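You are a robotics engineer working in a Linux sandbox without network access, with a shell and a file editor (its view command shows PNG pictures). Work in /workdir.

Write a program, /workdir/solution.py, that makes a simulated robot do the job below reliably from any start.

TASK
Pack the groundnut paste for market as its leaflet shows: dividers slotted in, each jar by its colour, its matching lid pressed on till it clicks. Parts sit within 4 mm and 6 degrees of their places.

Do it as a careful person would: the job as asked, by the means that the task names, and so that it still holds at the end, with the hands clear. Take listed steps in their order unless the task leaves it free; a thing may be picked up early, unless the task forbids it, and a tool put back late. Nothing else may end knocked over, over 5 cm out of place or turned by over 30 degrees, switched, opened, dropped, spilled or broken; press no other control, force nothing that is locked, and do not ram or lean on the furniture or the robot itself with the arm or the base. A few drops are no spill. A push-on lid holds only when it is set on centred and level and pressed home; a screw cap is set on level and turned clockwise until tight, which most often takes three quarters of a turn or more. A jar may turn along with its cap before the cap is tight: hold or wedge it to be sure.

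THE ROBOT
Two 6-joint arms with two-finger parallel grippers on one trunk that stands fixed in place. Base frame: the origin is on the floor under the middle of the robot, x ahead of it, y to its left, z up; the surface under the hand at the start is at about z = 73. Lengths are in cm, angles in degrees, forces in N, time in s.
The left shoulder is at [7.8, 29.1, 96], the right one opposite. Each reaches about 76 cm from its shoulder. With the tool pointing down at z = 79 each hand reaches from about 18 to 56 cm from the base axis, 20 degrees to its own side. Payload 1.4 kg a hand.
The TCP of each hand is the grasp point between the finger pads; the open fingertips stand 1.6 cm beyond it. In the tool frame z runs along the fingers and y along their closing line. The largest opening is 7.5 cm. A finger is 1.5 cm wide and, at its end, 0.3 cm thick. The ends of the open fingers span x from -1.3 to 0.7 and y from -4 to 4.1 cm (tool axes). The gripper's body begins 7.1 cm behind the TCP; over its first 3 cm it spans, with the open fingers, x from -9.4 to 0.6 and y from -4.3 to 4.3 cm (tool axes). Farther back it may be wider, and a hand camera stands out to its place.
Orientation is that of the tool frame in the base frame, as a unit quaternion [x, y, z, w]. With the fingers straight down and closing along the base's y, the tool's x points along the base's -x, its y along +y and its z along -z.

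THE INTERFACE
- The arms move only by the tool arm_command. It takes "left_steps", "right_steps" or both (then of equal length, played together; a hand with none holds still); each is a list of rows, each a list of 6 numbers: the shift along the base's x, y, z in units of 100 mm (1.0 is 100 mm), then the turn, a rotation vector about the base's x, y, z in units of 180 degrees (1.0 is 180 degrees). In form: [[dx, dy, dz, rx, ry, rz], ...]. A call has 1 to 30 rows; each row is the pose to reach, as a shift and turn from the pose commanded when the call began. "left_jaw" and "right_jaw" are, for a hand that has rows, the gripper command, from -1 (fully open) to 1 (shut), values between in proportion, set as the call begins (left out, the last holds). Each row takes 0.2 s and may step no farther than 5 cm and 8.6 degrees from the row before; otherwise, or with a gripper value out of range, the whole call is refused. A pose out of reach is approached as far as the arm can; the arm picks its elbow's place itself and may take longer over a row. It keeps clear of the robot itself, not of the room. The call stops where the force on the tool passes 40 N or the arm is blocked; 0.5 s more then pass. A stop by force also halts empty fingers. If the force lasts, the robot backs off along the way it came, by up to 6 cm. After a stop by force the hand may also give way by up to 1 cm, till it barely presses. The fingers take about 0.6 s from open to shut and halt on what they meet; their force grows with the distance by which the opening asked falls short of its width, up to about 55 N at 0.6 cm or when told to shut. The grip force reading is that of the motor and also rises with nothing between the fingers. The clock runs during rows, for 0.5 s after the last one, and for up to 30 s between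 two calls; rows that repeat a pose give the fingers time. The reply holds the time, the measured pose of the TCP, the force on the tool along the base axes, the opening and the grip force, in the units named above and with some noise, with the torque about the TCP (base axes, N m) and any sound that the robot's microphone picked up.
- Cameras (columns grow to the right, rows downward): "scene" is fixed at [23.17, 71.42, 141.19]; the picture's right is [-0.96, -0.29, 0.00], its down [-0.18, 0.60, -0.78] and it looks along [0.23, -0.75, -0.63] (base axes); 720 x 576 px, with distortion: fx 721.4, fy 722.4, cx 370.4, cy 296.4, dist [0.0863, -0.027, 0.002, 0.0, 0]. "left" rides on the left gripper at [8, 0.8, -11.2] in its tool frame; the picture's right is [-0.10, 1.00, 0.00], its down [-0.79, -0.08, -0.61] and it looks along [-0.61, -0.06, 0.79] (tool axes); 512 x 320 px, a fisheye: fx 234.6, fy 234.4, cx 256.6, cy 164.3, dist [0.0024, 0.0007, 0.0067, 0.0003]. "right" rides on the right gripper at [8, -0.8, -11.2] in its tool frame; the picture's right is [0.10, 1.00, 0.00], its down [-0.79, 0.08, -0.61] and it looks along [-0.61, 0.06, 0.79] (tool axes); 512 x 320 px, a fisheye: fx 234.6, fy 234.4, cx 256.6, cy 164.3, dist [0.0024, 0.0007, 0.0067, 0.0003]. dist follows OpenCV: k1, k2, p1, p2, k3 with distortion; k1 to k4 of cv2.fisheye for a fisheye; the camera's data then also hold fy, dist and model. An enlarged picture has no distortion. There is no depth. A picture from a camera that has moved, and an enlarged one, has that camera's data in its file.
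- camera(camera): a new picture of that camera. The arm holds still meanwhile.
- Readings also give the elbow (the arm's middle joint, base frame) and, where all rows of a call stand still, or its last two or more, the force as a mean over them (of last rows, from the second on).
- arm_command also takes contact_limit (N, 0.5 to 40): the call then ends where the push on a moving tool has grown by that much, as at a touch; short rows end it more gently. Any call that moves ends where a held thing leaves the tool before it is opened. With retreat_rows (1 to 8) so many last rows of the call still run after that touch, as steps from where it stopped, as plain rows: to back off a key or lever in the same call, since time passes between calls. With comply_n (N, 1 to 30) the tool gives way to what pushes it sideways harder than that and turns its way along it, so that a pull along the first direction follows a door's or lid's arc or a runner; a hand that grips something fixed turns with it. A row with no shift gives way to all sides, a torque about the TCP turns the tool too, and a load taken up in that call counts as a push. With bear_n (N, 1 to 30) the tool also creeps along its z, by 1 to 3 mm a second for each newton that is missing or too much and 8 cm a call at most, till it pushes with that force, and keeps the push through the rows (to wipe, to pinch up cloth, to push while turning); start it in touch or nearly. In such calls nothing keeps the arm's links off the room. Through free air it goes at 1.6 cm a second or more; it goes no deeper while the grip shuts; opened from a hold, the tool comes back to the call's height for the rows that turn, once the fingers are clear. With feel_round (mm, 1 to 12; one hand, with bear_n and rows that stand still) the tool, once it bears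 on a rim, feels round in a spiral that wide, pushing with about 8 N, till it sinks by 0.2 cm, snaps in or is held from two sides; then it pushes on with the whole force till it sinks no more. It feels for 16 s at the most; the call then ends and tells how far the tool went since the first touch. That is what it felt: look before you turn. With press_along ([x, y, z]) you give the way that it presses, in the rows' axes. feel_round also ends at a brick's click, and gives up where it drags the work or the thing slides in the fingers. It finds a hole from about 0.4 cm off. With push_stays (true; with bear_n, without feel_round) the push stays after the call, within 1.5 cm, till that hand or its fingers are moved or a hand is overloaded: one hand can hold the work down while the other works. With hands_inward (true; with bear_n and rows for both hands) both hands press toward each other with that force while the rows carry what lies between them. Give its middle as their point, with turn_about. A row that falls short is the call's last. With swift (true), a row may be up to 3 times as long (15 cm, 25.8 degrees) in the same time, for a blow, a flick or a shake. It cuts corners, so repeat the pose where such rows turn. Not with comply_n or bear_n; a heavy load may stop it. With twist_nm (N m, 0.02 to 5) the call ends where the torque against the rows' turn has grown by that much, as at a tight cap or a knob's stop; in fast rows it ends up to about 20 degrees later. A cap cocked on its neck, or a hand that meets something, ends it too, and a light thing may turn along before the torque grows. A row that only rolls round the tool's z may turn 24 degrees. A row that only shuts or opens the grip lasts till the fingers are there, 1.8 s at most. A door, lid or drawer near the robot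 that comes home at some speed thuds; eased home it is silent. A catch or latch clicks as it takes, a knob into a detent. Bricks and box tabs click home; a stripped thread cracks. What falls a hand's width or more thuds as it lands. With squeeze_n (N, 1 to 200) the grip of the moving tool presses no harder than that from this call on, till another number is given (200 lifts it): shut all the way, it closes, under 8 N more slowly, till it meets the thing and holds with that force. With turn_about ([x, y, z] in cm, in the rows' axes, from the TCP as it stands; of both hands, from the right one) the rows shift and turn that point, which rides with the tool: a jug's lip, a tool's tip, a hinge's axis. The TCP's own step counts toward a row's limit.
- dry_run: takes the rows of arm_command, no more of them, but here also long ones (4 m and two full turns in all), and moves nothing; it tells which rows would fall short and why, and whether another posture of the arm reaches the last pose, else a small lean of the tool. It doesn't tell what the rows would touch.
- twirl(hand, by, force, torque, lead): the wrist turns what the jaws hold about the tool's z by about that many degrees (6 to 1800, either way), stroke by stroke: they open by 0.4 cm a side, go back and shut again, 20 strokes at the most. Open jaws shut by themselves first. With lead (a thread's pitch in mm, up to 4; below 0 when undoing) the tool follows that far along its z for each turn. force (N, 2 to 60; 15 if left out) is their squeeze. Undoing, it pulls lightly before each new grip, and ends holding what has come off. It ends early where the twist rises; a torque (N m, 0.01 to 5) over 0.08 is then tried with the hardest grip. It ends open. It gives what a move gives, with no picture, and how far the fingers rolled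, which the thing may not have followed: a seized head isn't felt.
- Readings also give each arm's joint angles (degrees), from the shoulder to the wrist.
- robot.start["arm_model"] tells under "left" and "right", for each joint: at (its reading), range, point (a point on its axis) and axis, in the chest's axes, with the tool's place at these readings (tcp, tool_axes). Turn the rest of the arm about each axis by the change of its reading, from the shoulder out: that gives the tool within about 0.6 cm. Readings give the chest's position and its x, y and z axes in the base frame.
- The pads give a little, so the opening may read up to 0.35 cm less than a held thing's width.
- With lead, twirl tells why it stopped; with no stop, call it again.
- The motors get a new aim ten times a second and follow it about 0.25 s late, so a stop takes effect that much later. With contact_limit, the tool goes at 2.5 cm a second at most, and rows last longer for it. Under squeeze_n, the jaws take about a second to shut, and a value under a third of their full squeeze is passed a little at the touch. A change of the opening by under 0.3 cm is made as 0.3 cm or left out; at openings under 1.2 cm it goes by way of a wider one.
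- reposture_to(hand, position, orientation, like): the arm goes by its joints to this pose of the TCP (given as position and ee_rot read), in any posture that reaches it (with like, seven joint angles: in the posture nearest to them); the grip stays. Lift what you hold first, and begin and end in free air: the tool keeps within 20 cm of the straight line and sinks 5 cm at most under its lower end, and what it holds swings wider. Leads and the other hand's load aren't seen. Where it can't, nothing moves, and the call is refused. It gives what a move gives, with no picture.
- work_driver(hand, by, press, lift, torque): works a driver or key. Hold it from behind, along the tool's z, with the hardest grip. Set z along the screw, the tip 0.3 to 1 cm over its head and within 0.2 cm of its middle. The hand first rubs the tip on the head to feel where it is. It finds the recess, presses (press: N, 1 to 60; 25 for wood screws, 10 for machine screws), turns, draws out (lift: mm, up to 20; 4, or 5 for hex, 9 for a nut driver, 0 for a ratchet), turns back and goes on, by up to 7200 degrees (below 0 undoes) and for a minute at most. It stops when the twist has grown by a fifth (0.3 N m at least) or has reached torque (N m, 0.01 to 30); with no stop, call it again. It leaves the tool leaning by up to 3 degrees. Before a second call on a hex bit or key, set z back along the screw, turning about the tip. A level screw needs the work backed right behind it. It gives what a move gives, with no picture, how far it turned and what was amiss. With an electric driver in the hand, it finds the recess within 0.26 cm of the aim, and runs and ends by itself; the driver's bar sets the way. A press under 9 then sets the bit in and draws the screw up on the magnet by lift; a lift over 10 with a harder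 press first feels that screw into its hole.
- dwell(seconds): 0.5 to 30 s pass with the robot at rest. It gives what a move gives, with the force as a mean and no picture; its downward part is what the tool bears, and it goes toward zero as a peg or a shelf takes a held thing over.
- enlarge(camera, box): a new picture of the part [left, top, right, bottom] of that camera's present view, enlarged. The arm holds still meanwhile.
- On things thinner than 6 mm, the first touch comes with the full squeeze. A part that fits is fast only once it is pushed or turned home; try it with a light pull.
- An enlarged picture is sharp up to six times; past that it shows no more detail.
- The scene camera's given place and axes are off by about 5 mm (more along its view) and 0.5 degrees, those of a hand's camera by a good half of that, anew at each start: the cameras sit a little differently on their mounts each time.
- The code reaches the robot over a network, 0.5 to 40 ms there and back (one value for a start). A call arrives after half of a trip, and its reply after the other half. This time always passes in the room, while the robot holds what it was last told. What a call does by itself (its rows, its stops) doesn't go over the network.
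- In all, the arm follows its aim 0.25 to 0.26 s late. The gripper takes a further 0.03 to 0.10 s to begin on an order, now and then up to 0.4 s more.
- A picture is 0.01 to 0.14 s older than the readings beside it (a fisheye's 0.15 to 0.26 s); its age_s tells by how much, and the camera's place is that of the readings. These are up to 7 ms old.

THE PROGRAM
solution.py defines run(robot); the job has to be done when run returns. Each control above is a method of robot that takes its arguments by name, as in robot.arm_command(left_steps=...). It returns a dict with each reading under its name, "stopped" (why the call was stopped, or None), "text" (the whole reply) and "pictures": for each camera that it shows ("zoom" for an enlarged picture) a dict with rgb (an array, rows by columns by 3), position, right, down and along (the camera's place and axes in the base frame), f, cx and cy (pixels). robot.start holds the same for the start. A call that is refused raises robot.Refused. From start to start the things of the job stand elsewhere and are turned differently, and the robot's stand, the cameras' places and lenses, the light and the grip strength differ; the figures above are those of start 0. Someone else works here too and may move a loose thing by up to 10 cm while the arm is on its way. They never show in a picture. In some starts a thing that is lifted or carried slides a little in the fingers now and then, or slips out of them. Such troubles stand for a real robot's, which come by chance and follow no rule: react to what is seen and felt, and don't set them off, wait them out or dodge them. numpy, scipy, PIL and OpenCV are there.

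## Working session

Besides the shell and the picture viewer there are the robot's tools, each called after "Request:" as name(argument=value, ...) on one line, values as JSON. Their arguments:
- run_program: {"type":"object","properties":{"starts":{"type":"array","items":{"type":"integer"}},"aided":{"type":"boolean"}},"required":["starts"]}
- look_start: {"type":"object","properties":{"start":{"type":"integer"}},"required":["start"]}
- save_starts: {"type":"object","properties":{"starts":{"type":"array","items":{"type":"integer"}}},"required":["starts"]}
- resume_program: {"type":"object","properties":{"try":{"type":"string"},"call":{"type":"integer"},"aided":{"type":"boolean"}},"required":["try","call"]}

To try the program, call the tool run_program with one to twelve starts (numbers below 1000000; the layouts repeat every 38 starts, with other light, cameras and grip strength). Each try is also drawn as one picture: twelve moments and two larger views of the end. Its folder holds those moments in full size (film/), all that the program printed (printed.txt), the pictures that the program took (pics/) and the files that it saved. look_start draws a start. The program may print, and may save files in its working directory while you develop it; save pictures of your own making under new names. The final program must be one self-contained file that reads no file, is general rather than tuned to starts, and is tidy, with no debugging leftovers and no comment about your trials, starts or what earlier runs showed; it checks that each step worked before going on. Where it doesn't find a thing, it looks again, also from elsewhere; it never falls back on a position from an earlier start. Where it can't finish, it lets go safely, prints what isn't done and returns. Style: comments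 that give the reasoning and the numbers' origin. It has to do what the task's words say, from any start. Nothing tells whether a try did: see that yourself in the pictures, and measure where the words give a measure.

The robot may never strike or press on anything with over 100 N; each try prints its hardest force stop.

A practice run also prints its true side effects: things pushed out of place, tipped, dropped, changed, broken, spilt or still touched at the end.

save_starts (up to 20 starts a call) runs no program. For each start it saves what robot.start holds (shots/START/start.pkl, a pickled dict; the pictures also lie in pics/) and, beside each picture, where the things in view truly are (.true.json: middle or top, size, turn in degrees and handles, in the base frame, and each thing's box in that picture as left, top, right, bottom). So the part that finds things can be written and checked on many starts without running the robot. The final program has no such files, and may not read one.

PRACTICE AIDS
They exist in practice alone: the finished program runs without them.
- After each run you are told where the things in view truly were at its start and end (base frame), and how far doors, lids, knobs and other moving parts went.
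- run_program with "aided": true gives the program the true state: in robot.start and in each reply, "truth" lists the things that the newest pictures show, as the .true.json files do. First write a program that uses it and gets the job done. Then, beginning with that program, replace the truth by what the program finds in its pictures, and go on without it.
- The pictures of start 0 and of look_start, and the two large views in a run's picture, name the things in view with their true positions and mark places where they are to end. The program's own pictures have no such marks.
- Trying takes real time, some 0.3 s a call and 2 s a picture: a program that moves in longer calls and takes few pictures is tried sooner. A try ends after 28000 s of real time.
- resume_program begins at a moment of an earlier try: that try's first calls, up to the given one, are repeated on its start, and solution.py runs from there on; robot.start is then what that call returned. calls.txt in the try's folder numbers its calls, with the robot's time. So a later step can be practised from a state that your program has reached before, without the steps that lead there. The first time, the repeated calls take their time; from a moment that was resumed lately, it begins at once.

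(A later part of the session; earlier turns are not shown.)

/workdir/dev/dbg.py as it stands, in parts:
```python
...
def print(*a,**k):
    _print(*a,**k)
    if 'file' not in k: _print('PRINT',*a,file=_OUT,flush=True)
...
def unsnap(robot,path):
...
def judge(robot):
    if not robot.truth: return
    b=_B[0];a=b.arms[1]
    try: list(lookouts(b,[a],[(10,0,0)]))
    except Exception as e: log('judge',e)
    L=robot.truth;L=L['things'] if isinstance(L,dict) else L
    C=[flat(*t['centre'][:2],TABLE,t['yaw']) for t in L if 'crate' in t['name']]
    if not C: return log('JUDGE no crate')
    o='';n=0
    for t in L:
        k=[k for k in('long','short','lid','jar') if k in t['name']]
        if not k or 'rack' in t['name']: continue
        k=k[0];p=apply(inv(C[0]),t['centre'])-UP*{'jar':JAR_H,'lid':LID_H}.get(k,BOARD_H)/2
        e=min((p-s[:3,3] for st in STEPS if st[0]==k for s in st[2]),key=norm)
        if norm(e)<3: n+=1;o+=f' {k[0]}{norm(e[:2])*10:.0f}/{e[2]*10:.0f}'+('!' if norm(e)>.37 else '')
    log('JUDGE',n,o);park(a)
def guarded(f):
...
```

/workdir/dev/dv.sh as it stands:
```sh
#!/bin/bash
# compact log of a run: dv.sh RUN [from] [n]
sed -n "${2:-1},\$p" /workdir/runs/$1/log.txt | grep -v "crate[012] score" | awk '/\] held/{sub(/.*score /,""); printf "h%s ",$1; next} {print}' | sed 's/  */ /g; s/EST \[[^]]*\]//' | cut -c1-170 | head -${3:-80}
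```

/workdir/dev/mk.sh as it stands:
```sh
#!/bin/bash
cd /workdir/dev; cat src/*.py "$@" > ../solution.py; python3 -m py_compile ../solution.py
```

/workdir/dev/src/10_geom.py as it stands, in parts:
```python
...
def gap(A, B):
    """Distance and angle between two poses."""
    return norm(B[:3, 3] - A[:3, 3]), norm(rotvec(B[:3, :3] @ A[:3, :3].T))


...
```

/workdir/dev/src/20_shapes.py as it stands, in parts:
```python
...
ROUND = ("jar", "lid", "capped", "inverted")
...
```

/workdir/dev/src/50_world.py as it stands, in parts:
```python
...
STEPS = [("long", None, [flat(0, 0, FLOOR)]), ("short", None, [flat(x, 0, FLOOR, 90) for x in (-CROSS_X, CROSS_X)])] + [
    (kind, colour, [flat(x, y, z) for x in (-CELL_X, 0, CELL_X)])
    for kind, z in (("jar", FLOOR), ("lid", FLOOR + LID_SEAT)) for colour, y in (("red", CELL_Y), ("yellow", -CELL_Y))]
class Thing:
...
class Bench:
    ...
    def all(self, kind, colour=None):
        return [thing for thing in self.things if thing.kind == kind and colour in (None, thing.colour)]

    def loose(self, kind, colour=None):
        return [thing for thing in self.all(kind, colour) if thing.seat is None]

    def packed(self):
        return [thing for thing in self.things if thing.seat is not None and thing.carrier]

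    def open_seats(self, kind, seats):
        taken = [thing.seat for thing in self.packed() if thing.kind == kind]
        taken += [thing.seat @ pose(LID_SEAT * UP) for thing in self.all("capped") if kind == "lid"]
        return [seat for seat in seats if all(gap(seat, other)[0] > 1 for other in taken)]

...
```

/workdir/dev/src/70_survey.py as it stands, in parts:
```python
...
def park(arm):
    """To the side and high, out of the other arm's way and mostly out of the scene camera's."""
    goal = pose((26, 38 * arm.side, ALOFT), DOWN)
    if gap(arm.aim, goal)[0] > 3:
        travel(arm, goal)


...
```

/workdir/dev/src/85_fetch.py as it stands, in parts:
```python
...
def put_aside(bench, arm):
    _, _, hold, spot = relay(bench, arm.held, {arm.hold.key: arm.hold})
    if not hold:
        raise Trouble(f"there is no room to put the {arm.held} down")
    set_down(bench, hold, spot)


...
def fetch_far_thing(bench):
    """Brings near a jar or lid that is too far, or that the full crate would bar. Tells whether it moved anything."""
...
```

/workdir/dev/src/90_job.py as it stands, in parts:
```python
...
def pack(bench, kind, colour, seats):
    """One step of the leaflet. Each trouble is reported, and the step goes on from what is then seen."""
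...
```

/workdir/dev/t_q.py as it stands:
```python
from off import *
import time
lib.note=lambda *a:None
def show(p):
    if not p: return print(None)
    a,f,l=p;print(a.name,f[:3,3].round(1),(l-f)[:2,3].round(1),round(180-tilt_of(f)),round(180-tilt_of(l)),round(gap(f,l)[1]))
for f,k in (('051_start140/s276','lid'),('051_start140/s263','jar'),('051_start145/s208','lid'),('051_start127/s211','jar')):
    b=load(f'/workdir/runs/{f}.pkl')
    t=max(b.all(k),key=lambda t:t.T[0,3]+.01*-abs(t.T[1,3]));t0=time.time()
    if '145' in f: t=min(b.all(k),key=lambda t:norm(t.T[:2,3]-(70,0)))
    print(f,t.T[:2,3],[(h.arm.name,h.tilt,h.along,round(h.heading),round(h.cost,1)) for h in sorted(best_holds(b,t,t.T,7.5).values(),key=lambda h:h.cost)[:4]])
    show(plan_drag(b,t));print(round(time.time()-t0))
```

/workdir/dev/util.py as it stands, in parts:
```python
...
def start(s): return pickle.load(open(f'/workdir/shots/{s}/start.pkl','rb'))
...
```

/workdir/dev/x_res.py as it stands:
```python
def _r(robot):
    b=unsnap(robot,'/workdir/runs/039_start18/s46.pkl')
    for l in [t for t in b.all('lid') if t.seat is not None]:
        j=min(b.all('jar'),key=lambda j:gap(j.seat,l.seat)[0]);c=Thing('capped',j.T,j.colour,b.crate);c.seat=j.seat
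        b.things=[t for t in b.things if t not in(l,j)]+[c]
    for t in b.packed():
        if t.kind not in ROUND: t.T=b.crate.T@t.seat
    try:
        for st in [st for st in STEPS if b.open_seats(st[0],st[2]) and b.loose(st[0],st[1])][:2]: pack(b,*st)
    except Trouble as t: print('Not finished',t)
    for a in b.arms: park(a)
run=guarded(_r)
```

```bash
cd /workdir/dev; cat res.sh; sed -i 's/s211/s207/' t_q.py; sed -i "s/for f,k in (.*/for f,k in (('051_start127\/s207','jar'),):/" t_q.py; python3 t_q.py; for x in "145 208" "140 263" "127 207"; do set -- $x; sed -n "$2p" ../runs/051_start$1/calls.txt; done
```

```text
#!/bin/bash
# res.sh run_start call [nsteps]: build a solution that resumes from a snapshot
cat > /workdir/dev/x_res.py <<F
def _r(robot):
    b=unsnap(robot,'/workdir/runs/$1/s$2.pkl')
    for l in [t for t in b.all('lid') if t.seat is not None]:
        j=min(b.all('jar'),key=lambda j:gap(j.seat,l.seat)[0]);c=Thing('capped',j.T,j.colour,b.crate);c.seat=j.seat
        b.things=[t for t in b.things if t not in(l,j)]+[c]
    for t in b.packed():
        if t.kind not in ROUND: t.T=b.crate.T@t.seat
    try:
        for st in [st for st in STEPS if b.open_seats(st[0],st[2]) and b.loose(st[0],st[1])][:${3:-9}]: pack(b,*st)
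    except Trouble as t: print('Not finished',t)
    for a in b.arms: park(a)
run=guarded(_r)
F
/workdir/dev/mk.sh dbg.py x_res.py
051_start127/s207 [70.33  8.07] [('left', 53, 1.2, -9, np.float64(5.2)), ('left', 49, 0.0, -19, np.float64(6.1)), ('left', 49, 1.2, -19, np.float64(6.6)), ('left', 61, 0.0, -49, np.float64(6.8))]
left [69.6  7.4 80.3] [-1.2  6.9] 56 56 3
8
208 400.2 s enlarge
263 539.5 s enlarge
207 407.1 s enlarge
```

```bash
cd /workdir/dev; cat > res.sh <<'EOF'
#!/bin/bash
# res.sh nsteps run_start:call ... : build a solution that resumes from the snapshot whose clock matches; nsteps 0 = fetching only
N=$1; shift; D=""
for x in "$@"; do r=${x%:*}; c=${x#*:}; t=$(sed -n "${c}p" /workdir/runs/$r/calls.txt | cut -d' ' -f2); D="$D$t:'/workdir/runs/$r/s$c.pkl',"; done
cat > /workdir/dev/x_res.py <<F
def _r(robot):
    D={$D};b=unsnap(robot,D[min(D,key=lambda t:abs(t-robot.start['clock']))])
    for l in [t for t in b.all('lid') if t.seat is not None]:
        j=min(b.all('jar'),key=lambda j:gap(j.seat,l.seat)[0]);c=Thing('capped',j.T,j.colour,b.crate);c.seat=j.seat
        b.things=[t for t in b.things if t not in(l,j)]+[c]
    for t in b.packed():
        if t.kind not in ROUND: t.T=b.crate.T@t.seat
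    if not $N: globals()['advance']=lambda b,*a:(put_aside(b,next(a for a in b.arms if a.held)) and False) if any(a.held for a in b.arms) else not fetch_far_thing(b)
    try:
        for st in [st for st in STEPS if b.open_seats(st[0],st[2]) and b.loose(st[0],st[1])][:$N or 1]: pack(b,*st)
    except Trouble as t: print('Not finished',t)
    for a in b.arms: park(a)
run=guarded(_r)
F
/workdir/dev/mk.sh dbg.py x_res.py
EOF
sed -i 's/    log(.JUDGE.,n,o);park(a)/    log("JUDGE",n,o);park(a)/; s/e=min((p-s\[:3,3\] for st in STEPS if st\[0\]==k for s in st\[2\]),key=norm)/e=min((p-s[:3,3] for st in STEPS if st[0]==k for s in st[2]),key=norm,default=np.ones(3)*9)/' dbg.py
./res.sh 0 051_start145:208 051_start140:263 051_start127:207
```

```text
(no output)
```

Request:
resume_program(try="051_start145", call=208, aided=true)

```text
start 145: the program ran to its end; ended at 543 s after 81 calls; force stops 0; side effects: none; picture: runs/052_start145/film.png
truly, at the start (base frame, cm): market crate middle [56.5, 6.5, 75.3], turned -90.0 degrees; long divider middle [39.4, 6.0, 75.6], turned -91.0 degrees; short divider middle [31.0, 6.2, 75.6], turned -91.0 degrees; short divider middle [35.2, 6.1, 75.6], turned -91.0 degrees; smooth paste jar middle [67.2, 23.6, 76.1], turned -102.0 degrees; smooth paste jar middle [50.8, 32.3, 76.1], turned 35.0 degrees; smooth paste jar middle [43.0, 22.0, 76.1], turned -62.0 degrees; crunchy paste jar middle [60.0, 32.5, 76.1], turned -99.0 degrees; crunchy paste jar middle [54.8, 22.2, 76.1], turned -78.0 degrees; crunchy paste jar middle [36.2, 31.2, 76.1], turned 70.0 degrees; jar lid middle [69.0, -14.5, 73.8], turned 74.0 degrees; jar lid middle [53.9, -9.6, 73.8], turned 23.0 degrees; jar lid middle [42.4,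 -18.7, 73.8], turned 33.0 degrees; jar lid middle [69.5, 1.7, 73.8], turned 6.0 degrees; jar lid middle [60.3, -23.6, 73.8], turned -19.0 degrees; jar lid middle [35.0, -9.3, 73.8], turned 1.0 degrees
truly, at the end (base frame, cm): market crate middle [51.0, 8.1, 75.3], turned -89.0 degrees; long divider middle [51.0, 8.1, 75.6], turned -89.0 degrees; short divider middle [51.0, 4.8, 75.6], turned 1.0 degrees; short divider middle [51.0, 11.4, 75.6], turned 1.0 degrees; smooth paste jar middle [67.2, 23.6, 76.1], turned -102.0 degrees; smooth paste jar middle [50.8, 32.3, 76.1], turned 35.0 degrees; smooth paste jar middle [43.0, 22.0, 76.1], turned -62.0 degrees; crunchy paste jar middle [60.0, 32.5, 76.1], turned -99.0 degrees; crunchy paste jar middle [54.8, 22.2, 76.1], turned -78.0 degrees; crunchy paste jar middle [36.2, 31.2, 76.1], turned 70.0 degrees; jar lid middle [69.0, -14.5, 73.8], turned 74.0 degrees; jar lid middle [53.9, -9.6, 73.8], turned 23.0 degrees; jar lid middle [42.4, -18.7, 73.8], turned 33.0 degrees; jar lid middle [61.8, -9.3, 73.8], turned 10.0 degrees; jar lid middle [60.3, -23.6, 73.8], turned -19.0 degrees; jar lid middle [35.0, -9.3, 73.8], turned 1.0 degrees
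Trouble: the red lid does not follow the fingers.
```

```bash
cd /workdir/dev; ./dv.sh 052_start145 1 70 | cut -c1-130
```

```text
PLAN drag [70.49 0.27] [ -6.48 -11.27] right 56 56 call 208
 [1] red lid score 0.80 n 51 z 1.1 [ 0.01 -0.05 0. -0.09 0.57 0.34]
 [2] red lid score 0.76 n 38 z 1.2 [-0.04 0.23 0. -0.02 -0.41 -0.24]
 [3] red lid score 0.78 n 37 z 0.9 [-0.87 0.02 0. 0.28 0.02 0.15]
 slip 0.22 0.9 [70.43 0.44 74.67]
 [4] red lid score 0.83 n 43 z 2.2 [-0.15 0.35 0. 0.71 0.44 0.16]
 slip 1.03 1.2 [69.77 -0.09 74.69]
PRINT Trouble: the red lid does not follow the fingers.
TROUBLE the red lid does not follow the fingers [('<lambda>', 2812), ('fetch_far_thing', 2495), ('drag', 2386), ('draw_along', 237
PLAN drag [70.37 0.19] [ -6.45 -11.41] right 48 52 call 231
 [5] red lid score 0.88 n 60 z 0.8 [-0.06 -0.1 0. -0.19 0.21 0.23]
 [6] red lid score 0.79 n 48 z 1.0 [-0.72 -0.82 0. 0.04 -0.21 -0.33]
 [7] red lid score 0.83 n 48 z 0.6 [-0.5 0.32 0. 0.06 -0.12 0.14]
 slip 0.04 1.4 [70.3 0.06 74.72]
 [8] red lid score 0.83 n 49 z 0.6 [ 0.35 -0.6 0. 0.19 -0.09 -0.01]
 slip 0.08 1.5 [69.67 -0.43 74.71]
 [9] red lid score 0.84 n 48 z 0.7 [-0.55 0.72 0. 0.03 -0.06 0.17]
 slip 0.04 1.5 [69.03 -0.99 74.71]
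 [10] red lid score 0.81 n 46 z 0.6 [-0.22 0.56 0. 0.06 -0.09 0.12]
 slip 0.07 1.7 [68.5 -1.78 74.7 ]
 [11] red lid score 0.80 n 45 z 0.5 [ 0.03 -0.18 0. 0.12 -0.1 0.06]
 slip 0.09 1.7 [67.98 -2.58 74.67]
 [12] red lid score 0.80 n 45 z 0.3 [ 0.04 0.14 0. 0.07 -0.08 0.05]
 slip 0.11 1.6 [67.45 -3.4 74.66]
 [13] red lid score 0.79 n 43 z 0.4 [-0.02 0.19 0. 0.1 -0.07 0.08]
 slip 0.15 1.7 [66.99 -4.3 74.65]
 [14] red lid score 0.78 n 44 z 0.7 [ 0.94 -1.5 0. 0.09 -0.11 0.04]
 slip 0.2 1.4 [66.56 -5.06 74.66]
 [15] red lid score 0.86 n 45 z 0.5 [-0.53 0.2 0. 0.13 -0.08 0.06]
 slip 0.26 1.6 [66.04 -6.19 74.61]
 [16] red lid score 0.79 n 40 z 0.6 [-0.35 0.72 0. 0.11 -0.12 0.08]
 slip 0.3 1.6 [65.53 -6.98 74.6 ]
 [17] red lid score 0.82 n 44 z 0.5 [ 0.41 0.04 0. 0.11 -0.1 0.06]
 slip 0.34 1.2 [65.1 -7.86 74.6 ]
 [18] red lid score 0.82 n 42 z 0.4 [ 0.18 0.15 0. 0.08 -0.06 0.09]
 slip 0.35 1.0 [64.57 -8.75 74.59]
 [19] red lid score 0.81 n 44 z 0.4 [ 0.09 -0.21 0. 0.1 -0.09 0.06]
 slip 0.39 1.0 [64.07 -9.74 74.57]
 [20] red lid score 0.86 n 50 z 1.7 [-0.01 -0.04 0. -1.48 -0.68 0.19]
 DONE [ 62.82 -10.34]
JUDGE 3 l0/-0 s1/-0 s1/-0
END calls 289 clock 542.9 real 387 cpu 21
```

Request:
resume_program(try="051_start140", call=263, aided=true)

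```text
start 140: the program ran to its end; ended at 748 s after 123 calls; force stops 0; side effects: none; picture: runs/053_start140/film.png
truly, at the start (base frame, cm): market crate middle [61.5, 6.5, 75.3], turned -90.0 degrees; long divider middle [48.4, 5.7, 75.6], turned -97.0 degrees; short divider middle [40.1, 6.7, 75.6], turned -97.0 degrees; short divider middle [44.3, 6.2, 75.6], turned -97.0 degrees; smooth paste jar middle [75.5, 12.2, 76.1], turned -71.0 degrees; smooth paste jar middle [56.9, 29.6, 76.1], turned -80.0 degrees; smooth paste jar middle [41.1, 23.3, 76.1], turned 37.0 degrees; crunchy paste jar middle [70.9, 28.3, 76.1], turned 150.0 degrees; crunchy paste jar middle [60.4, 22.0, 76.1], turned 92.0 degrees; crunchy paste jar middle [40.4, 33.3, 76.1], turned 86.0 degrees; jar lid middle [70.6, -20.4, 73.8], turned -146.0 degrees; jar lid middle [63.0, -11.6, 73.8], turned -10.0 degrees; jar lid middle [45.0, -24.3, 73.8], turned 77.0 degrees; jar lid middle [75.0, -2.7, 73.8], turned 90.0 degrees; jar lid middle [56.7, -24.2, 73.8], turned 68.0 degrees; jar lid middle [50.5, -10.0, 73.8], turned -50.0 degrees
truly, at the end (base frame, cm): market crate middle [57.3, 5.8, 75.3], turned -75.0 degrees; long divider middle [57.3, 5.8, 75.6], turned -75.0 degrees; short divider middle [58.2, 2.7, 75.6], turned -164.0 degrees; short divider middle [56.5, 9.0, 75.6], turned 16.0 degrees; smooth paste jar middle [67.2, 17.7, 76.1], turned -71.0 degrees; smooth paste jar middle [56.9, 29.6, 76.1], turned -80.0 degrees; smooth paste jar middle [41.1, 23.3, 76.1], turned 37.0 degrees; crunchy paste jar middle [70.9, 28.3, 76.1], turned 150.0 degrees; crunchy paste jar middle [60.4, 22.0, 76.1], turned 92.0 degrees; crunchy paste jar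 middle [40.4, 33.3, 76.1], turned 86.0 degrees; jar lid middle [70.6, -20.4, 73.8], turned -146.0 degrees; jar lid middle [63.0, -11.6, 73.8], turned -10.0 degrees; jar lid middle [45.0, -24.3, 73.8], turned 77.0 degrees; jar lid middle [68.6, -10.0, 73.8], turned 86.0 degrees; jar lid middle [56.7, -24.2, 73.8], turned 68.0 degrees; jar lid middle [50.5, -10.0, 73.8], turned -50.0 degrees
Trouble: the red lid is not where it was.
```

```bash
cd /workdir/dev; ./dv.sh 053_start140 1 90 | grep -v "score 0.[6-9]" | cut -c1-150
```

```text
PLAN drag [77.28 10.46] [-7.38 6.47] left 64 52 call 263
 slip 0.01 0.6 [78.66 9.55 79.57]
 slip 0.05 0.7 [77.83 9.89 79.56]
 slip 0.08 0.8 [77.1 10.23 79.52]
 slip 0.1 0.9 [76.27 10.85 79.53]
 slip 0.12 1.2 [75.56 11.42 79.52]
 slip 0.14 1.1 [74.84 12.03 79.51]
 slip 0.16 1.4 [74.06 12.77 79.5 ]
 slip 0.18 1.3 [73.41 13.36 79.48]
 slip 0.21 1.2 [72.66 14. 79.45]
 slip 0.25 1.1 [71.87 14.74 79.45]
 DONE [69.2 15.8]
PLAN drag [75.91 -4.13] [-4.81 -8.67] right 60 52 call 308
 slip 0.05 1.7 [75.33 -5.33 74.2 ]
 slip 0.2 1.5 [74.64 -5.85 74.19]
PRINT Trouble: the red lid is not where it was.
TROUBLE the red lid is not where it was [('fetch_far_thing', 2495), ('drag', 2386), ('draw_along', 2366), ('sight', 1154)] call 331
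 places red lid 3.0l3(52,-12) 2.9l3(57,-26) 1.1l3(74,-6)
PLAN drag [74.22 -6.5 ] [-3.5 -5.98] right 56 52 call 344
 slip 0.16 1.3 [73.4 -7.31 74.25]
 slip 0.01 2.1 [72.84 -7.86 74.27]
 slip 0.1 2.2 [72.28 -8.53 74.25]
 slip 0.08 3.0 [71.75 -9.21 74.22]
 slip 0.08 2.6 [ 71.23 -10.15 74.23]
 slip 0.09 3.8 [ 70.81 -11. 74.21]
 slip 0.13 3.9 [ 70.29 -11.9 74.22]
 DONE [ 69.26 -12.26]
JUDGE 3 l0/-0 s1/-0 s1/-0
END calls 386 clock 747.7 real 511 cpu 29
```

```bash
cd /workdir/dev; ls; wc -l src/*.py; cat mk.sh; cat res.sh
```

```text
ab.py
c1.py
c2.py
c3.py
cal1.pkl
cal1.py
cal2.py
cal3.py
cam0.py
d1.py
dbg.py
dbg_old.py
drift.py
drop2.py
dry.py
dv.sh
e0.py
e1.py
e10.py
e11.py
e12.py
e13.py
e2.py
e20.pkl
e20.py
e21.py
e22.py
e23.pkl
e23.py
e24.py
e25.py
e3.py
e4.py
e5.py
e6.py
e7.py
e8.py
e9.py
ed.py
ex_base.py
ex_kin.py
fg1.py
fits.pkl
fs.py
geo1.py
geo2.py
ins.py
jl.py
jumps.py
k1.py
kin0.py
kin1.py
lg.py
lib.py
mk.sh
o1
o2
off.py
old_skills.py
ov.py
p.py
p1.py
r1.pkl
r2.pkl
r2.py
r3.py
r4.py
r5.py
r6.py
r7.py
r8.py
reach.out
reach.py
reach2.py
res.sh
rk.py
sc.py
sh.py
sm.py
src
src_bak1
src_bak2
src_bak3
src_bak4
src_bak5
src_bak6
src_bak7
src_bak8
src_bak9
sv0.py
sv1.py
sv2.py
sv3.py
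sv3b.py
sv4.py
sv5.py
t1.py
t2.py
t3.py
t4.py
t5.py
t6.py
t7.py
t8.py
t_22.py
t_37.py
t_al.py
t_cr.py
t_dr.py
t_ed.py
t_f.py
t_g.py
t_hd.py
t_in.py
t_lf.py
t_q.py
t_sc.py
top.py
top2.py
util.py
v
x_ab.py
x_e.py
x_e2.py
x_f.py
x_res.py
    22 src/00_head.py
   214 src/10_geom.py
   136 src/20_shapes.py
   258 src/30_vision.py
   118 src/35_search.py
   246 src/40_arm.py
   197 src/50_world.py
   210 src/60_plan.py
   297 src/70_survey.py
   440 src/80_skills.py
   361 src/85_fetch.py
   176 src/90_job.py
  2675 total
#!/bin/bash
cd /workdir/dev; cat src/*.py "$@" > ../solution.py; python3 -m py_compile ../solution.py
#!/bin/bash
# res.sh nsteps run_start:call ... : build a solution that resumes from the snapshot whose clock matches; nsteps 0 = fetching only
N=$1; shift; D=""
for x in "$@"; do r=${x%:*}; c=${x#*:}; t=$(sed -n "${c}p" /workdir/runs/$r/calls.txt | cut -d' ' -f2); D="$D$t:'/workdir/runs/$r/s$c.pkl',"; done
cat > /workdir/dev/x_res.py <<F
def _r(robot):
    D={$D};b=unsnap(robot,D[min(D,key=lambda t:abs(t-robot.start['clock']))])
    for l in [t for t in b.all('lid') if t.seat is not None]:
        j=min(b.all('jar'),key=lambda j:gap(j.seat,l.seat)[0]);c=Thing('capped',j.T,j.colour,b.crate);c.seat=j.seat
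        b.things=[t for t in b.things if t not in(l,j)]+[c]
    for t in b.packed():
        if t.kind not in ROUND: t.T=b.crate.T@t.seat
    if not $N: globals()['advance']=lambda b,*a:(put_aside(b,next(a for a in b.arms if a.held)) and False) if any(a.held for a in b.arms) else not fetch_far_thing(b)
    try:
        for st in [st for st in STEPS if b.open_seats(st[0],st[2]) and b.loose(st[0],st[1])][:$N or 1]: pack(b,*st)
    except Trouble as t: print('Not finished',t)
    for a in b.arms: park(a)
run=guarded(_r)
F
/workdir/dev/mk.sh dbg.py x_res.py
```

Request:
resume_program(try="051_start127", call=207, aided=true)

```text
start 127: the program ran to its end; ended at 548 s after 80 calls; force stops 0; side effects: none; picture: runs/054_start127/film.png
truly, at the start (base frame, cm): market crate middle [55.5, 6.7, 75.3], turned -87.0 degrees; long divider middle [41.9, 5.9, 75.6], turned -98.0 degrees; short divider middle [33.6, 7.0, 75.6], turned -98.0 degrees; short divider middle [37.7, 6.5, 75.6], turned -98.0 degrees; smooth paste jar middle [70.3, 8.2, 76.1], turned 66.0 degrees; smooth paste jar middle [67.2, 23.8, 76.1], turned 35.0 degrees; smooth paste jar middle [37.7, 21.8, 76.1], turned -55.0 degrees; crunchy paste jar middle [68.5, 33.0, 76.1], turned 133.0 degrees; crunchy paste jar middle [50.3, 23.1, 76.1], turned -89.0 degrees; crunchy paste jar middle [47.3, 31.7, 76.1], turned 77.0 degrees; jar lid middle [72.5, -25.9, 73.8], turned -154.0 degrees; jar lid middle [55.7, -14.4, 73.8], turned 20.0 degrees; jar lid middle [42.5, -20.2, 73.8], turned 12.0 degrees; jar lid middle [70.0, -7.4, 73.8], turned -32.0 degrees; jar lid middle [59.3, -24.9, 73.8], turned -95.0 degrees; jar lid middle [45.5, -12.2, 73.8], turned -81.0 degrees
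truly, at the end (base frame, cm): market crate middle [56.2, 6.3, 75.3], turned -88.0 degrees; long divider middle [56.2, 6.3, 75.6], turned -89.0 degrees; short divider middle [56.3, 3.0, 75.6], turned 2.0 degrees; short divider middle [56.2, 9.6, 75.6], turned 2.0 degrees; smooth paste jar middle [42.5, -5.2, 76.1], turned 41.0 degrees; smooth paste jar middle [67.2, 23.8, 76.1], turned 35.0 degrees; smooth paste jar middle [37.7, 21.8, 76.1], turned -55.0 degrees; crunchy paste jar middle [68.5, 33.0, 76.1], turned 133.0 degrees; crunchy paste jar middle [50.3, 23.1, 76.1], turned -89.0 degrees; crunchy paste jar middle [47.3, 31.7, 76.1], turned 77.0 degrees; jar lid middle [72.5, -25.9, 73.8], turned -154.0 degrees; jar lid middle [55.7, -14.4, 73.8], turned 20.0 degrees; jar lid middle [42.5, -20.2, 73.8], turned 12.0 degrees; jar lid middle [60.4, -10.2, 73.8], turned -33.0 degrees; jar lid middle [59.3, -24.9, 73.8], turned -95.0 degrees; jar lid middle [45.5, -12.2, 73.8], turned -81.0 degrees
Trouble: the yellow jar needs another hold.
Trouble: the red lid does not follow the fingers.
```

```bash
cd /workdir/dev; cat src/00_head.py src/10_geom.py src/20_shapes.py
```

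```text
"""Pack a market crate of groundnut paste as its leaflet shows.

The order is the leaflet's: the long divider, the two short ones, the red jars
along the red wall, the yellow jars along the yellow wall, the red lids, the
yellow lids.

The slots leave 1 mm of play, while the hands truly lie up to 1 cm and 6 degrees
from their readings. So the scene camera only gives a rough map, and every grasp
and every setting down is steered by the hand's own camera, which sees the held
part and its place in one picture. Lengths are in cm and angles in degrees.
"""
import contextlib
import functools
import copy
import itertools

import cv2
import numpy as np
from scipy.optimize import linear_sum_assignment
from scipy.spatial import ConvexHull
from scipy.spatial.transform import Rotation


# ---------------------------------------------------------------------------
# Rigid poses, as 4 x 4 matrices
# ---------------------------------------------------------------------------

UP = np.array([0.0, 0.0, 1.0])
inv, norm = np.linalg.inv, np.linalg.norm


def sin(angle):
    return np.sin(np.radians(angle))


def cos(angle):
    return np.cos(np.radians(angle))


def wrap(angle):
    return (angle + 180.0) % 360.0 - 180.0


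def bearing(v):
    return np.degrees(np.arctan2(v[1], v[0]))


def toward(angle):
    return np.array([cos(angle), sin(angle), 0.0])


def unit(v):
    return v / np.maximum(norm(v, axis=-1, keepdims=True), 1e-9)


def turn(axis, angle):
    """Rotation matrix about the x, y or z axis (0, 1 or 2)."""
    i, j = (axis + 1) % 3, (axis + 2) % 3
    R = np.eye(3)
    R[i, i] = R[j, j] = cos(angle)
    R[j, i] = sin(angle)
    R[i, j] = -R[j, i]
    return R


def rotation(vector):
    return Rotation.from_rotvec(vector, degrees=True).as_matrix()


def rotvec(R):
    return Rotation.from_matrix(R).as_rotvec(degrees=True)


def pose(p=(0, 0, 0), R=np.eye(3)):
    T = np.eye(4)
    T[:3, :3], T[:3, 3] = R, p
    return T


def flat(x, y, z, yaw=0.0):
    return pose((x, y, z), turn(2, yaw))


def apply(T, points):
    return np.asarray(points, float) @ T[:3, :3].T + T[:3, 3]


def shifted(T, shift):
    return pose(shift) @ T


def raised(T, height):
    return shifted(T, UP * height)


def yaw_of(T):
    return bearing(T[:3, 0])


def tilt_of(T):
    return np.degrees(np.arccos(np.clip(T[2, 2], -1, 1)))


def twist(v, pivot):
    """The motion that turns by v[:3] about the pivot and shifts by v[3:]."""
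    R = rotation(v[:3])
    return pose(pivot + v[3:] - R @ pivot, R)


def between(A, B, t):
    R = rotation(t * rotvec(B[:3, :3] @ A[:3, :3].T)) @ A[:3, :3]
    return pose(A[:3, 3] + t * (B[:3, 3] - A[:3, 3]), R)


def gap(A, B):
    """Distance and angle between two poses."""
    return norm(B[:3, 3] - A[:3, 3]), norm(rotvec(B[:3, :3] @ A[:3, :3].T))


def quarter_turns(R):
    """The nearest rotation by whole right angles about z."""
    return turn(2, 90 * round(bearing(R[:, 0]) / 90))


def righting(axis):
    """The smallest rotation that sets this axis upright."""
    about = np.cross(axis, UP)
    return rotation(unit(about) * np.degrees(np.arctan2(norm(about), axis[2])))


# ---------------------------------------------------------------------------
# Solids: each can be hit by rays and can list points along its edges
# ---------------------------------------------------------------------------

EDGE_STEP = 0.45


class Block:
    """A convex solid with flat faces, whose edges are rounded by `bevel`.

    With a `seam` of 1 or -1 its top or bottom face joins another block without a visible edge.
    """

    def __init__(self, corners, stuff, bevel=0.0, seam=0):
        self.corners = np.array(corners, float)
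        self.stuff = self.top = stuff
        self.planes = np.unique(ConvexHull(self.corners).equations.round(6), axis=0)
        on = abs(self.corners @ self.planes[:, :3].T + self.planes[:, 3]) < 1e-4
        rows = []
        for a, b in itertools.combinations(range(len(self.corners)), 2):
            faces = self.planes[on[a] & on[b], :3]
            if len(faces) == 2 and faces[0] @ faces[1] < 0.9 and (faces[:, 2] * seam).max() < 0.9:
                span = self.corners[b] - self.corners[a]
                n = round(norm(span) / EDGE_STEP)
                # Only the short edges across a board tell where it ends, so they count threefold.
                spots = (np.arange(n) + 0.5) / n if n > 1 else (0.28, 0.5, 0.72)
                rows += [(self.corners[a] + span * spot, unit(span), *faces, np.full(3, bevel)) for spot in spots]
        self._edges = np.array(rows).transpose(1, 0, 2)

    def edges(self, eye):
        """Points, tangents, the normals of the two faces that meet there, and the rounding."""
        return self._edges

    def hit(self, eye, rays):
        """Distance along each ray to the solid (inf for a miss), and the normal there."""
        slope = rays @ self.planes[:, :3].T
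        slope[abs(slope) < 1e-9] = 1e-9
        t = -(self.planes[:, :3] @ eye + self.planes[:, 3]) / slope
        entries = np.where(slope < 0, t, -np.inf)
        enter, leave = entries.max(1), np.where(slope > 0, t, np.inf).min(1)
        return np.where((enter < leave) & (enter > 0), enter, np.inf), self.planes[entries.argmax(1), :3]

    def distance(self, points):
        return (points @ self.planes[:, :3].T + self.planes[:, 3]).max(1)


def box(xs, ys, zs, stuff, bevel=0.0, seam=0):
    return Block(list(itertools.product(xs, ys, zs)), stuff, bevel, seam)


class Drum:
    """An upright cylinder round the z axis."""

    def __init__(self, radius, zs, stuff, top=None, bevel=(0.0, 0.0)):
        self.radius, self.zs, self.stuff, self.top, self.bevel = radius, zs, stuff, top or stuff, bevel
        self.corners = np.array(list(itertools.product((-radius, radius), (-radius, radius), zs)))

    def edges(self, eye):
        around = np.array([toward(a) for a in np.arange(0, 360, 9)])
        rows = [(self.radius * n + z * UP, np.cross(UP, n), n, sign * UP, np.full(3, bevel))
                for z, sign, bevel in zip(self.zs, (-1, 1), self.bevel) for n in around]
        if norm(eye[:2]) > self.radius:
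            half = np.degrees(np.arccos(self.radius / norm(eye[:2])))
            count = round((self.zs[1] - self.zs[0]) / EDGE_STEP)
            for n in (toward(bearing(eye) + half), toward(bearing(eye) - half)):
                for i in range(count):
                    z = self.zs[0] + (self.zs[1] - self.zs[0]) * (i + 0.5) / count
                    rows.append((self.radius * n + z * UP, UP, n, n, np.zeros(3)))
        return np.array(rows).transpose(1, 0, 2)

    def hit(self, eye, rays):
        a = np.maximum((rays[:, :2] ** 2).sum(1), 1e-12)
        b = rays[:, :2] @ eye[:2]
        square = b * b - a * (eye[:2] @ eye[:2] - self.radius ** 2)
        root = np.sqrt(np.maximum(square, 0))
        climb = np.where(abs(rays[:, 2]) < 1e-9, 1e-9, rays[:, 2])
        caps = (np.array(self.zs)[:, None] - eye[2]) / climb
        side, cap = (-b - root) / a, caps.min(0)
        enter, leave = np.maximum(side, cap), np.minimum((-b + root) / a, caps.max(0))
        normal = np.where((cap > side)[:, None], -np.sign(climb)[:, None] * UP,
                          unit((eye + rays * side[:, None]) * [1, 1, 0]))
        return np.where((square > 0) & (enter < leave) & (enter > 0), enter, np.inf), normal

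    def distance(self, points):
        return np.maximum(norm(points[:, :2], axis=1) - self.radius,
                          np.maximum(self.zs[0] - points[:, 2], points[:, 2] - self.zs[1]))


class Placed:
    """A solid in another pose, all in the stuff of its side."""

    def __init__(self, T, solid):
        self.T, self.solid, self.corners = T, solid, apply(T, solid.corners)
        self.stuff = self.top = solid.stuff

    def edges(self, eye):
        points, *directions, bevel = self.solid.edges(apply(inv(self.T), eye))
        return apply(self.T, points), *(direction @ self.T[:3, :3].T for direction in directions), bevel

    def hit(self, eye, rays):
        far, normal = self.solid.hit(apply(inv(self.T), eye), rays @ self.T[:3, :3])
        return far, normal @ self.T[:3, :3].T

    def distance(self, points):
        return self.solid.distance(apply(inv(self.T), points))


# ---------------------------------------------------------------------------
# The things of the job. Their sizes were measured in enlarged pictures.
# ---------------------------------------------------------------------------

TABLE = 73.0
# The crate: x runs along it, y toward its red wall, z up from the table.
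CRATE_X, CRATE_Y, RIM = 10.7, 7.4, 4.6
WALL, LINER, FLOOR, SLOT = 0.6, 0.5, 0.8, 0.8
CROSS_X = 3.3           # the short dividers' slots lie this far from the middle
CELL_X, CELL_Y = 6.6, 3.3
# Dividers: x runs along them, z up from their lower edge.
LONG, SHORT, BOARD, BOARD_H = 20.0, 13.4, 0.6, 3.6
LENGTH = {"long": LONG, "short": SHORT}
RACK_PITCH, RACK_FLOOR = 4.2, 0.8
JAR_R, JAR_H, NECK_R, FOIL_R, SHOULDER, LABEL = 2.7, 6.2, 2.35, 2.17, 4.95, (1.3, 4.55)
LID_R, LID_H = 2.7, 1.6
# A fallen jar: x runs toward its mouth, z up from what it lies on. This is the jar's own frame in that one.
LYING = pose((-JAR_H / 2, 0, JAR_R), turn(1, 90))
ON_ITS_HEAD = pose((0, 0, JAR_H), turn(1, 180))
LID_SEAT = 5.0          # a lid that is home has its lower edge at the jar's shoulder
# The leaflet is an A3 sheet that leans back by 30 degrees; x runs away from the robot.
LEAFLET_Y, LEAFLET_BACK, LEAFLET_H = 21.0, 15.0, 26.0
# The arms stand on a slab; dry runs gave its front and its top, and how wide a berth a shoulder needs.
SLAB_X, SLAB_Z, SHOULDER_R = 16.7, 84.7, 7.0

# Each stuff's colour as log(R/G) and log(G/B): these hardly change with the
# light, and only the difference between two stuffs is ever used.
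STUFFS = {
    "table": (0.28, 0.10), "wood": (0.30, 0.35), "pale": (0.20, 0.30), "red": (1.15, -0.15),
    "yellow": (0.25, 1.45), "paste": (0.48, 0.75), "foil": (0.0, -0.15), "dark": (0.0, -0.15),
    "paper": (0.0, -0.1), "hidden": (0.0, 0.0),
}
STUFF_ID = {name: i for i, name in enumerate(STUFFS)}
CHROMA = np.array(list(STUFFS.values()))


def crate_shape():
    x, y, zs = CRATE_X - WALL, CRATE_Y - WALL, (FLOOR, RIM)
    parts = [box((-CRATE_X, CRATE_X), (-CRATE_Y, CRATE_Y), (0, FLOOR), "wood", 0.05)]
    for s, paint in ((1, "red"), (-1, "yellow")):
        parts.append(box((-CRATE_X, CRATE_X), (s * y, s * CRATE_Y), zs, paint, 0.05))
        parts.append(box((s * x, s * CRATE_X), (-y, y), zs, "wood", 0.05))
        for xs in ((-x, -CROSS_X - SLOT / 2), (-CROSS_X + SLOT / 2, CROSS_X - SLOT / 2), (CROSS_X + SLOT / 2, x)):
            parts.append(box(xs, (s * (y - LINER), s * y), zs, "wood", 0.1))
        for ys in ((LINER - y, -SLOT / 2), (SLOT / 2, y - LINER)):
            parts.append(box((s * (x - LINER), s * x), ys, zs, "wood", 0.1))
    return parts


def divider_shape(length, stuff="pale"):
    """The long one is notched twice from above, a short one once from below."""
    ys, half, end = (-BOARD / 2, BOARD / 2), BOARD_H / 2, length / 2
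    notches, whole, cut, side = ((-CROSS_X, CROSS_X), (0, half), (half, BOARD_H), 1) if length == LONG else \
        ((0,), (half, BOARD_H), (0, half), -1)
    stops = [-end] + [x + s * SLOT / 2 for x in notches for s in (-1, 1)] + [end]
    teeth = [box(xs, ys, cut, stuff, seam=-side) for xs in zip(stops[::2], stops[1::2])]
    return [box((-end, end), ys, whole, stuff, seam=side)] + teeth


def jar_shape(colour):
    return [Drum(JAR_R, (0, LABEL[0]), "paste", bevel=(0.15, 0)), Drum(JAR_R, LABEL, colour),
            Drum(JAR_R, (LABEL[1], SHOULDER), "paste", bevel=(0, 0.2)),
            Drum(NECK_R, (SHOULDER, JAR_H - 0.01), "paste", bevel=(0, 0.2)),
            Drum(FOIL_R, (JAR_H - 0.01, JAR_H), "paste", "foil")]


def lid_shape(colour):
    return [Drum(LID_R, (0, LID_H), colour, bevel=(0.05, 0.1))]


def capped_shape(colour):
    return jar_shape(colour)[:3] + [Drum(LID_R, (LID_SEAT, LID_SEAT + LID_H), colour, bevel=(0.05, 0.1))]


def rack_shape():
    rails = [box((-5, 5), (k * RACK_PITCH + s * 0.4, k * RACK_PITCH + s * 0.9), (RACK_FLOOR, 1.8), "table")
             for k in (-1, 0, 1) for s in (-1, 1)]
    return [box((-5, 5), (-5.5, 5.5), (0, RACK_FLOOR), "table")] + rails


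CRATE = crate_shape()
SLAB_MASK = box((0, SLAB_X + 0.6), (-60, 60), (TABLE, SLAB_Z), "hidden")
LEAFLET = [Block([(x, s * LEAFLET_Y, z) for x, z in ((0, 0), (LEAFLET_BACK, 0), (LEAFLET_BACK, LEAFLET_H))
                  for s in (-1, 1)], "paper")]
SHAPES = {"crate": lambda _: CRATE, "leaflet": lambda _: LEAFLET, "rack": lambda _: rack_shape(),
          "long": lambda _: divider_shape(LONG), "short": lambda _: divider_shape(SHORT),
          "jar": jar_shape, "lid": lid_shape, "capped": capped_shape,
          # The foil of a lying jar mirrors the brown table.
          "fallen": lambda colour: [Placed(LYING, solid) for solid in jar_shape(colour)[:4]],
          "inverted": lambda colour: [Placed(ON_ITS_HEAD, solid) for solid in jar_shape(colour)[:4]],
          # Only for planning: a piece of the crate's wall, and the room that all jars will take up.
          "wall": lambda _: [], "load": lambda _: []}
ROUND = ("jar", "lid", "capped", "inverted")
UPSET = ("fallen", "inverted")
# Plainer solids, for keeping clear of things.
HULLS = {
    "crate": [box((-CRATE_X, CRATE_X), (-CRATE_Y, CRATE_Y), (0, FLOOR), "wood")]
    + [box((-CRATE_X, CRATE_X), (s * CRATE_Y, s * (CRATE_Y - WALL - LINER)), (0, RIM), "wood") for s in (-1, 1)]
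    + [box((s * CRATE_X, s * (CRATE_X - WALL - LINER)), (-CRATE_Y, CRATE_Y), (0, RIM), "wood") for s in (-1, 1)],
    "leaflet": LEAFLET,
    "rack": [box((-5, 5), (-5.5, 5.5), (0, 1.8), "wood")],
    "long": [box((-LONG / 2, LONG / 2), (-BOARD / 2, BOARD / 2), (0, BOARD_H), "pale")],
    "short": [box((-SHORT / 2, SHORT / 2), (-BOARD / 2, BOARD / 2), (0, BOARD_H), "pale")],
    "jar": [Drum(JAR_R, (0, JAR_H), "paste")],
    "fallen": [Placed(LYING, Drum(JAR_R, (0, JAR_H), "paste"))],
    "inverted": [Drum(JAR_R, (0, JAR_H), "paste")],
    "lid": [Drum(LID_R, (0, LID_H), "paste")],
    "capped": [Drum(JAR_R, (0, LID_SEAT + LID_H), "paste")],
    "wall": [box((-1, 1), (-0.5, 0.5), (0, RIM), "wood")],
    "load": [box((-CELL_X - JAR_R, CELL_X + JAR_R), (-CELL_Y - JAR_R, CELL_Y + JAR_R), (0, FLOOR + LID_SEAT + LID_H), "paste")],
}


def finger_shape(side, stuff, grow=0.0):
    """A finger in tool axes with its pad on the plane y = 0, as a tip and a root.

    Each level gives z, the far end of the finger along x, and its thickness. A mask
    is grown all round, except for the gap through which a divider's far end shows.
    """
    levels = [(1.55, -0.4, 0.25, -1), (-1.3, -3.1, 0.8, 0), (-5.3, -8.0, 2.4, 2.7), (-6.4, -9.2, 2.4, 2.7)]
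    rings = [[(x, side * y, z + (grow if z > 0 else 0)) for x in (0.65 + grow, back - grow) for y in (inner * grow, thick + grow)]
             for z, back, thick, inner in levels]
    return [Block(rings[0] + rings[1], stuff), Block(rings[1] + rings[2] + rings[3], stuff)]


PINCH = (0.0, 0.0, 0.8)     # where the pads meet what they hold
FINGERS = {side: finger_shape(side, "dark") for side in (-1, 1)}
FINGER_MASKS = {side: finger_shape(side, "hidden", 0.15) for side in (-1, 1)}
PALM_MASK = [box((-9.4, 0.9), (-6.4, 6.4), (-25, -6.0), "hidden")]


def hand_mask(tool, opening):
    """The bodies by which a hand hides things from its own camera."""
    return [(tool, PALM_MASK)] + [(tool @ pose((0, s * opening / 2, 0)), FINGER_MASKS[s]) for s in (-1, 1)]
```

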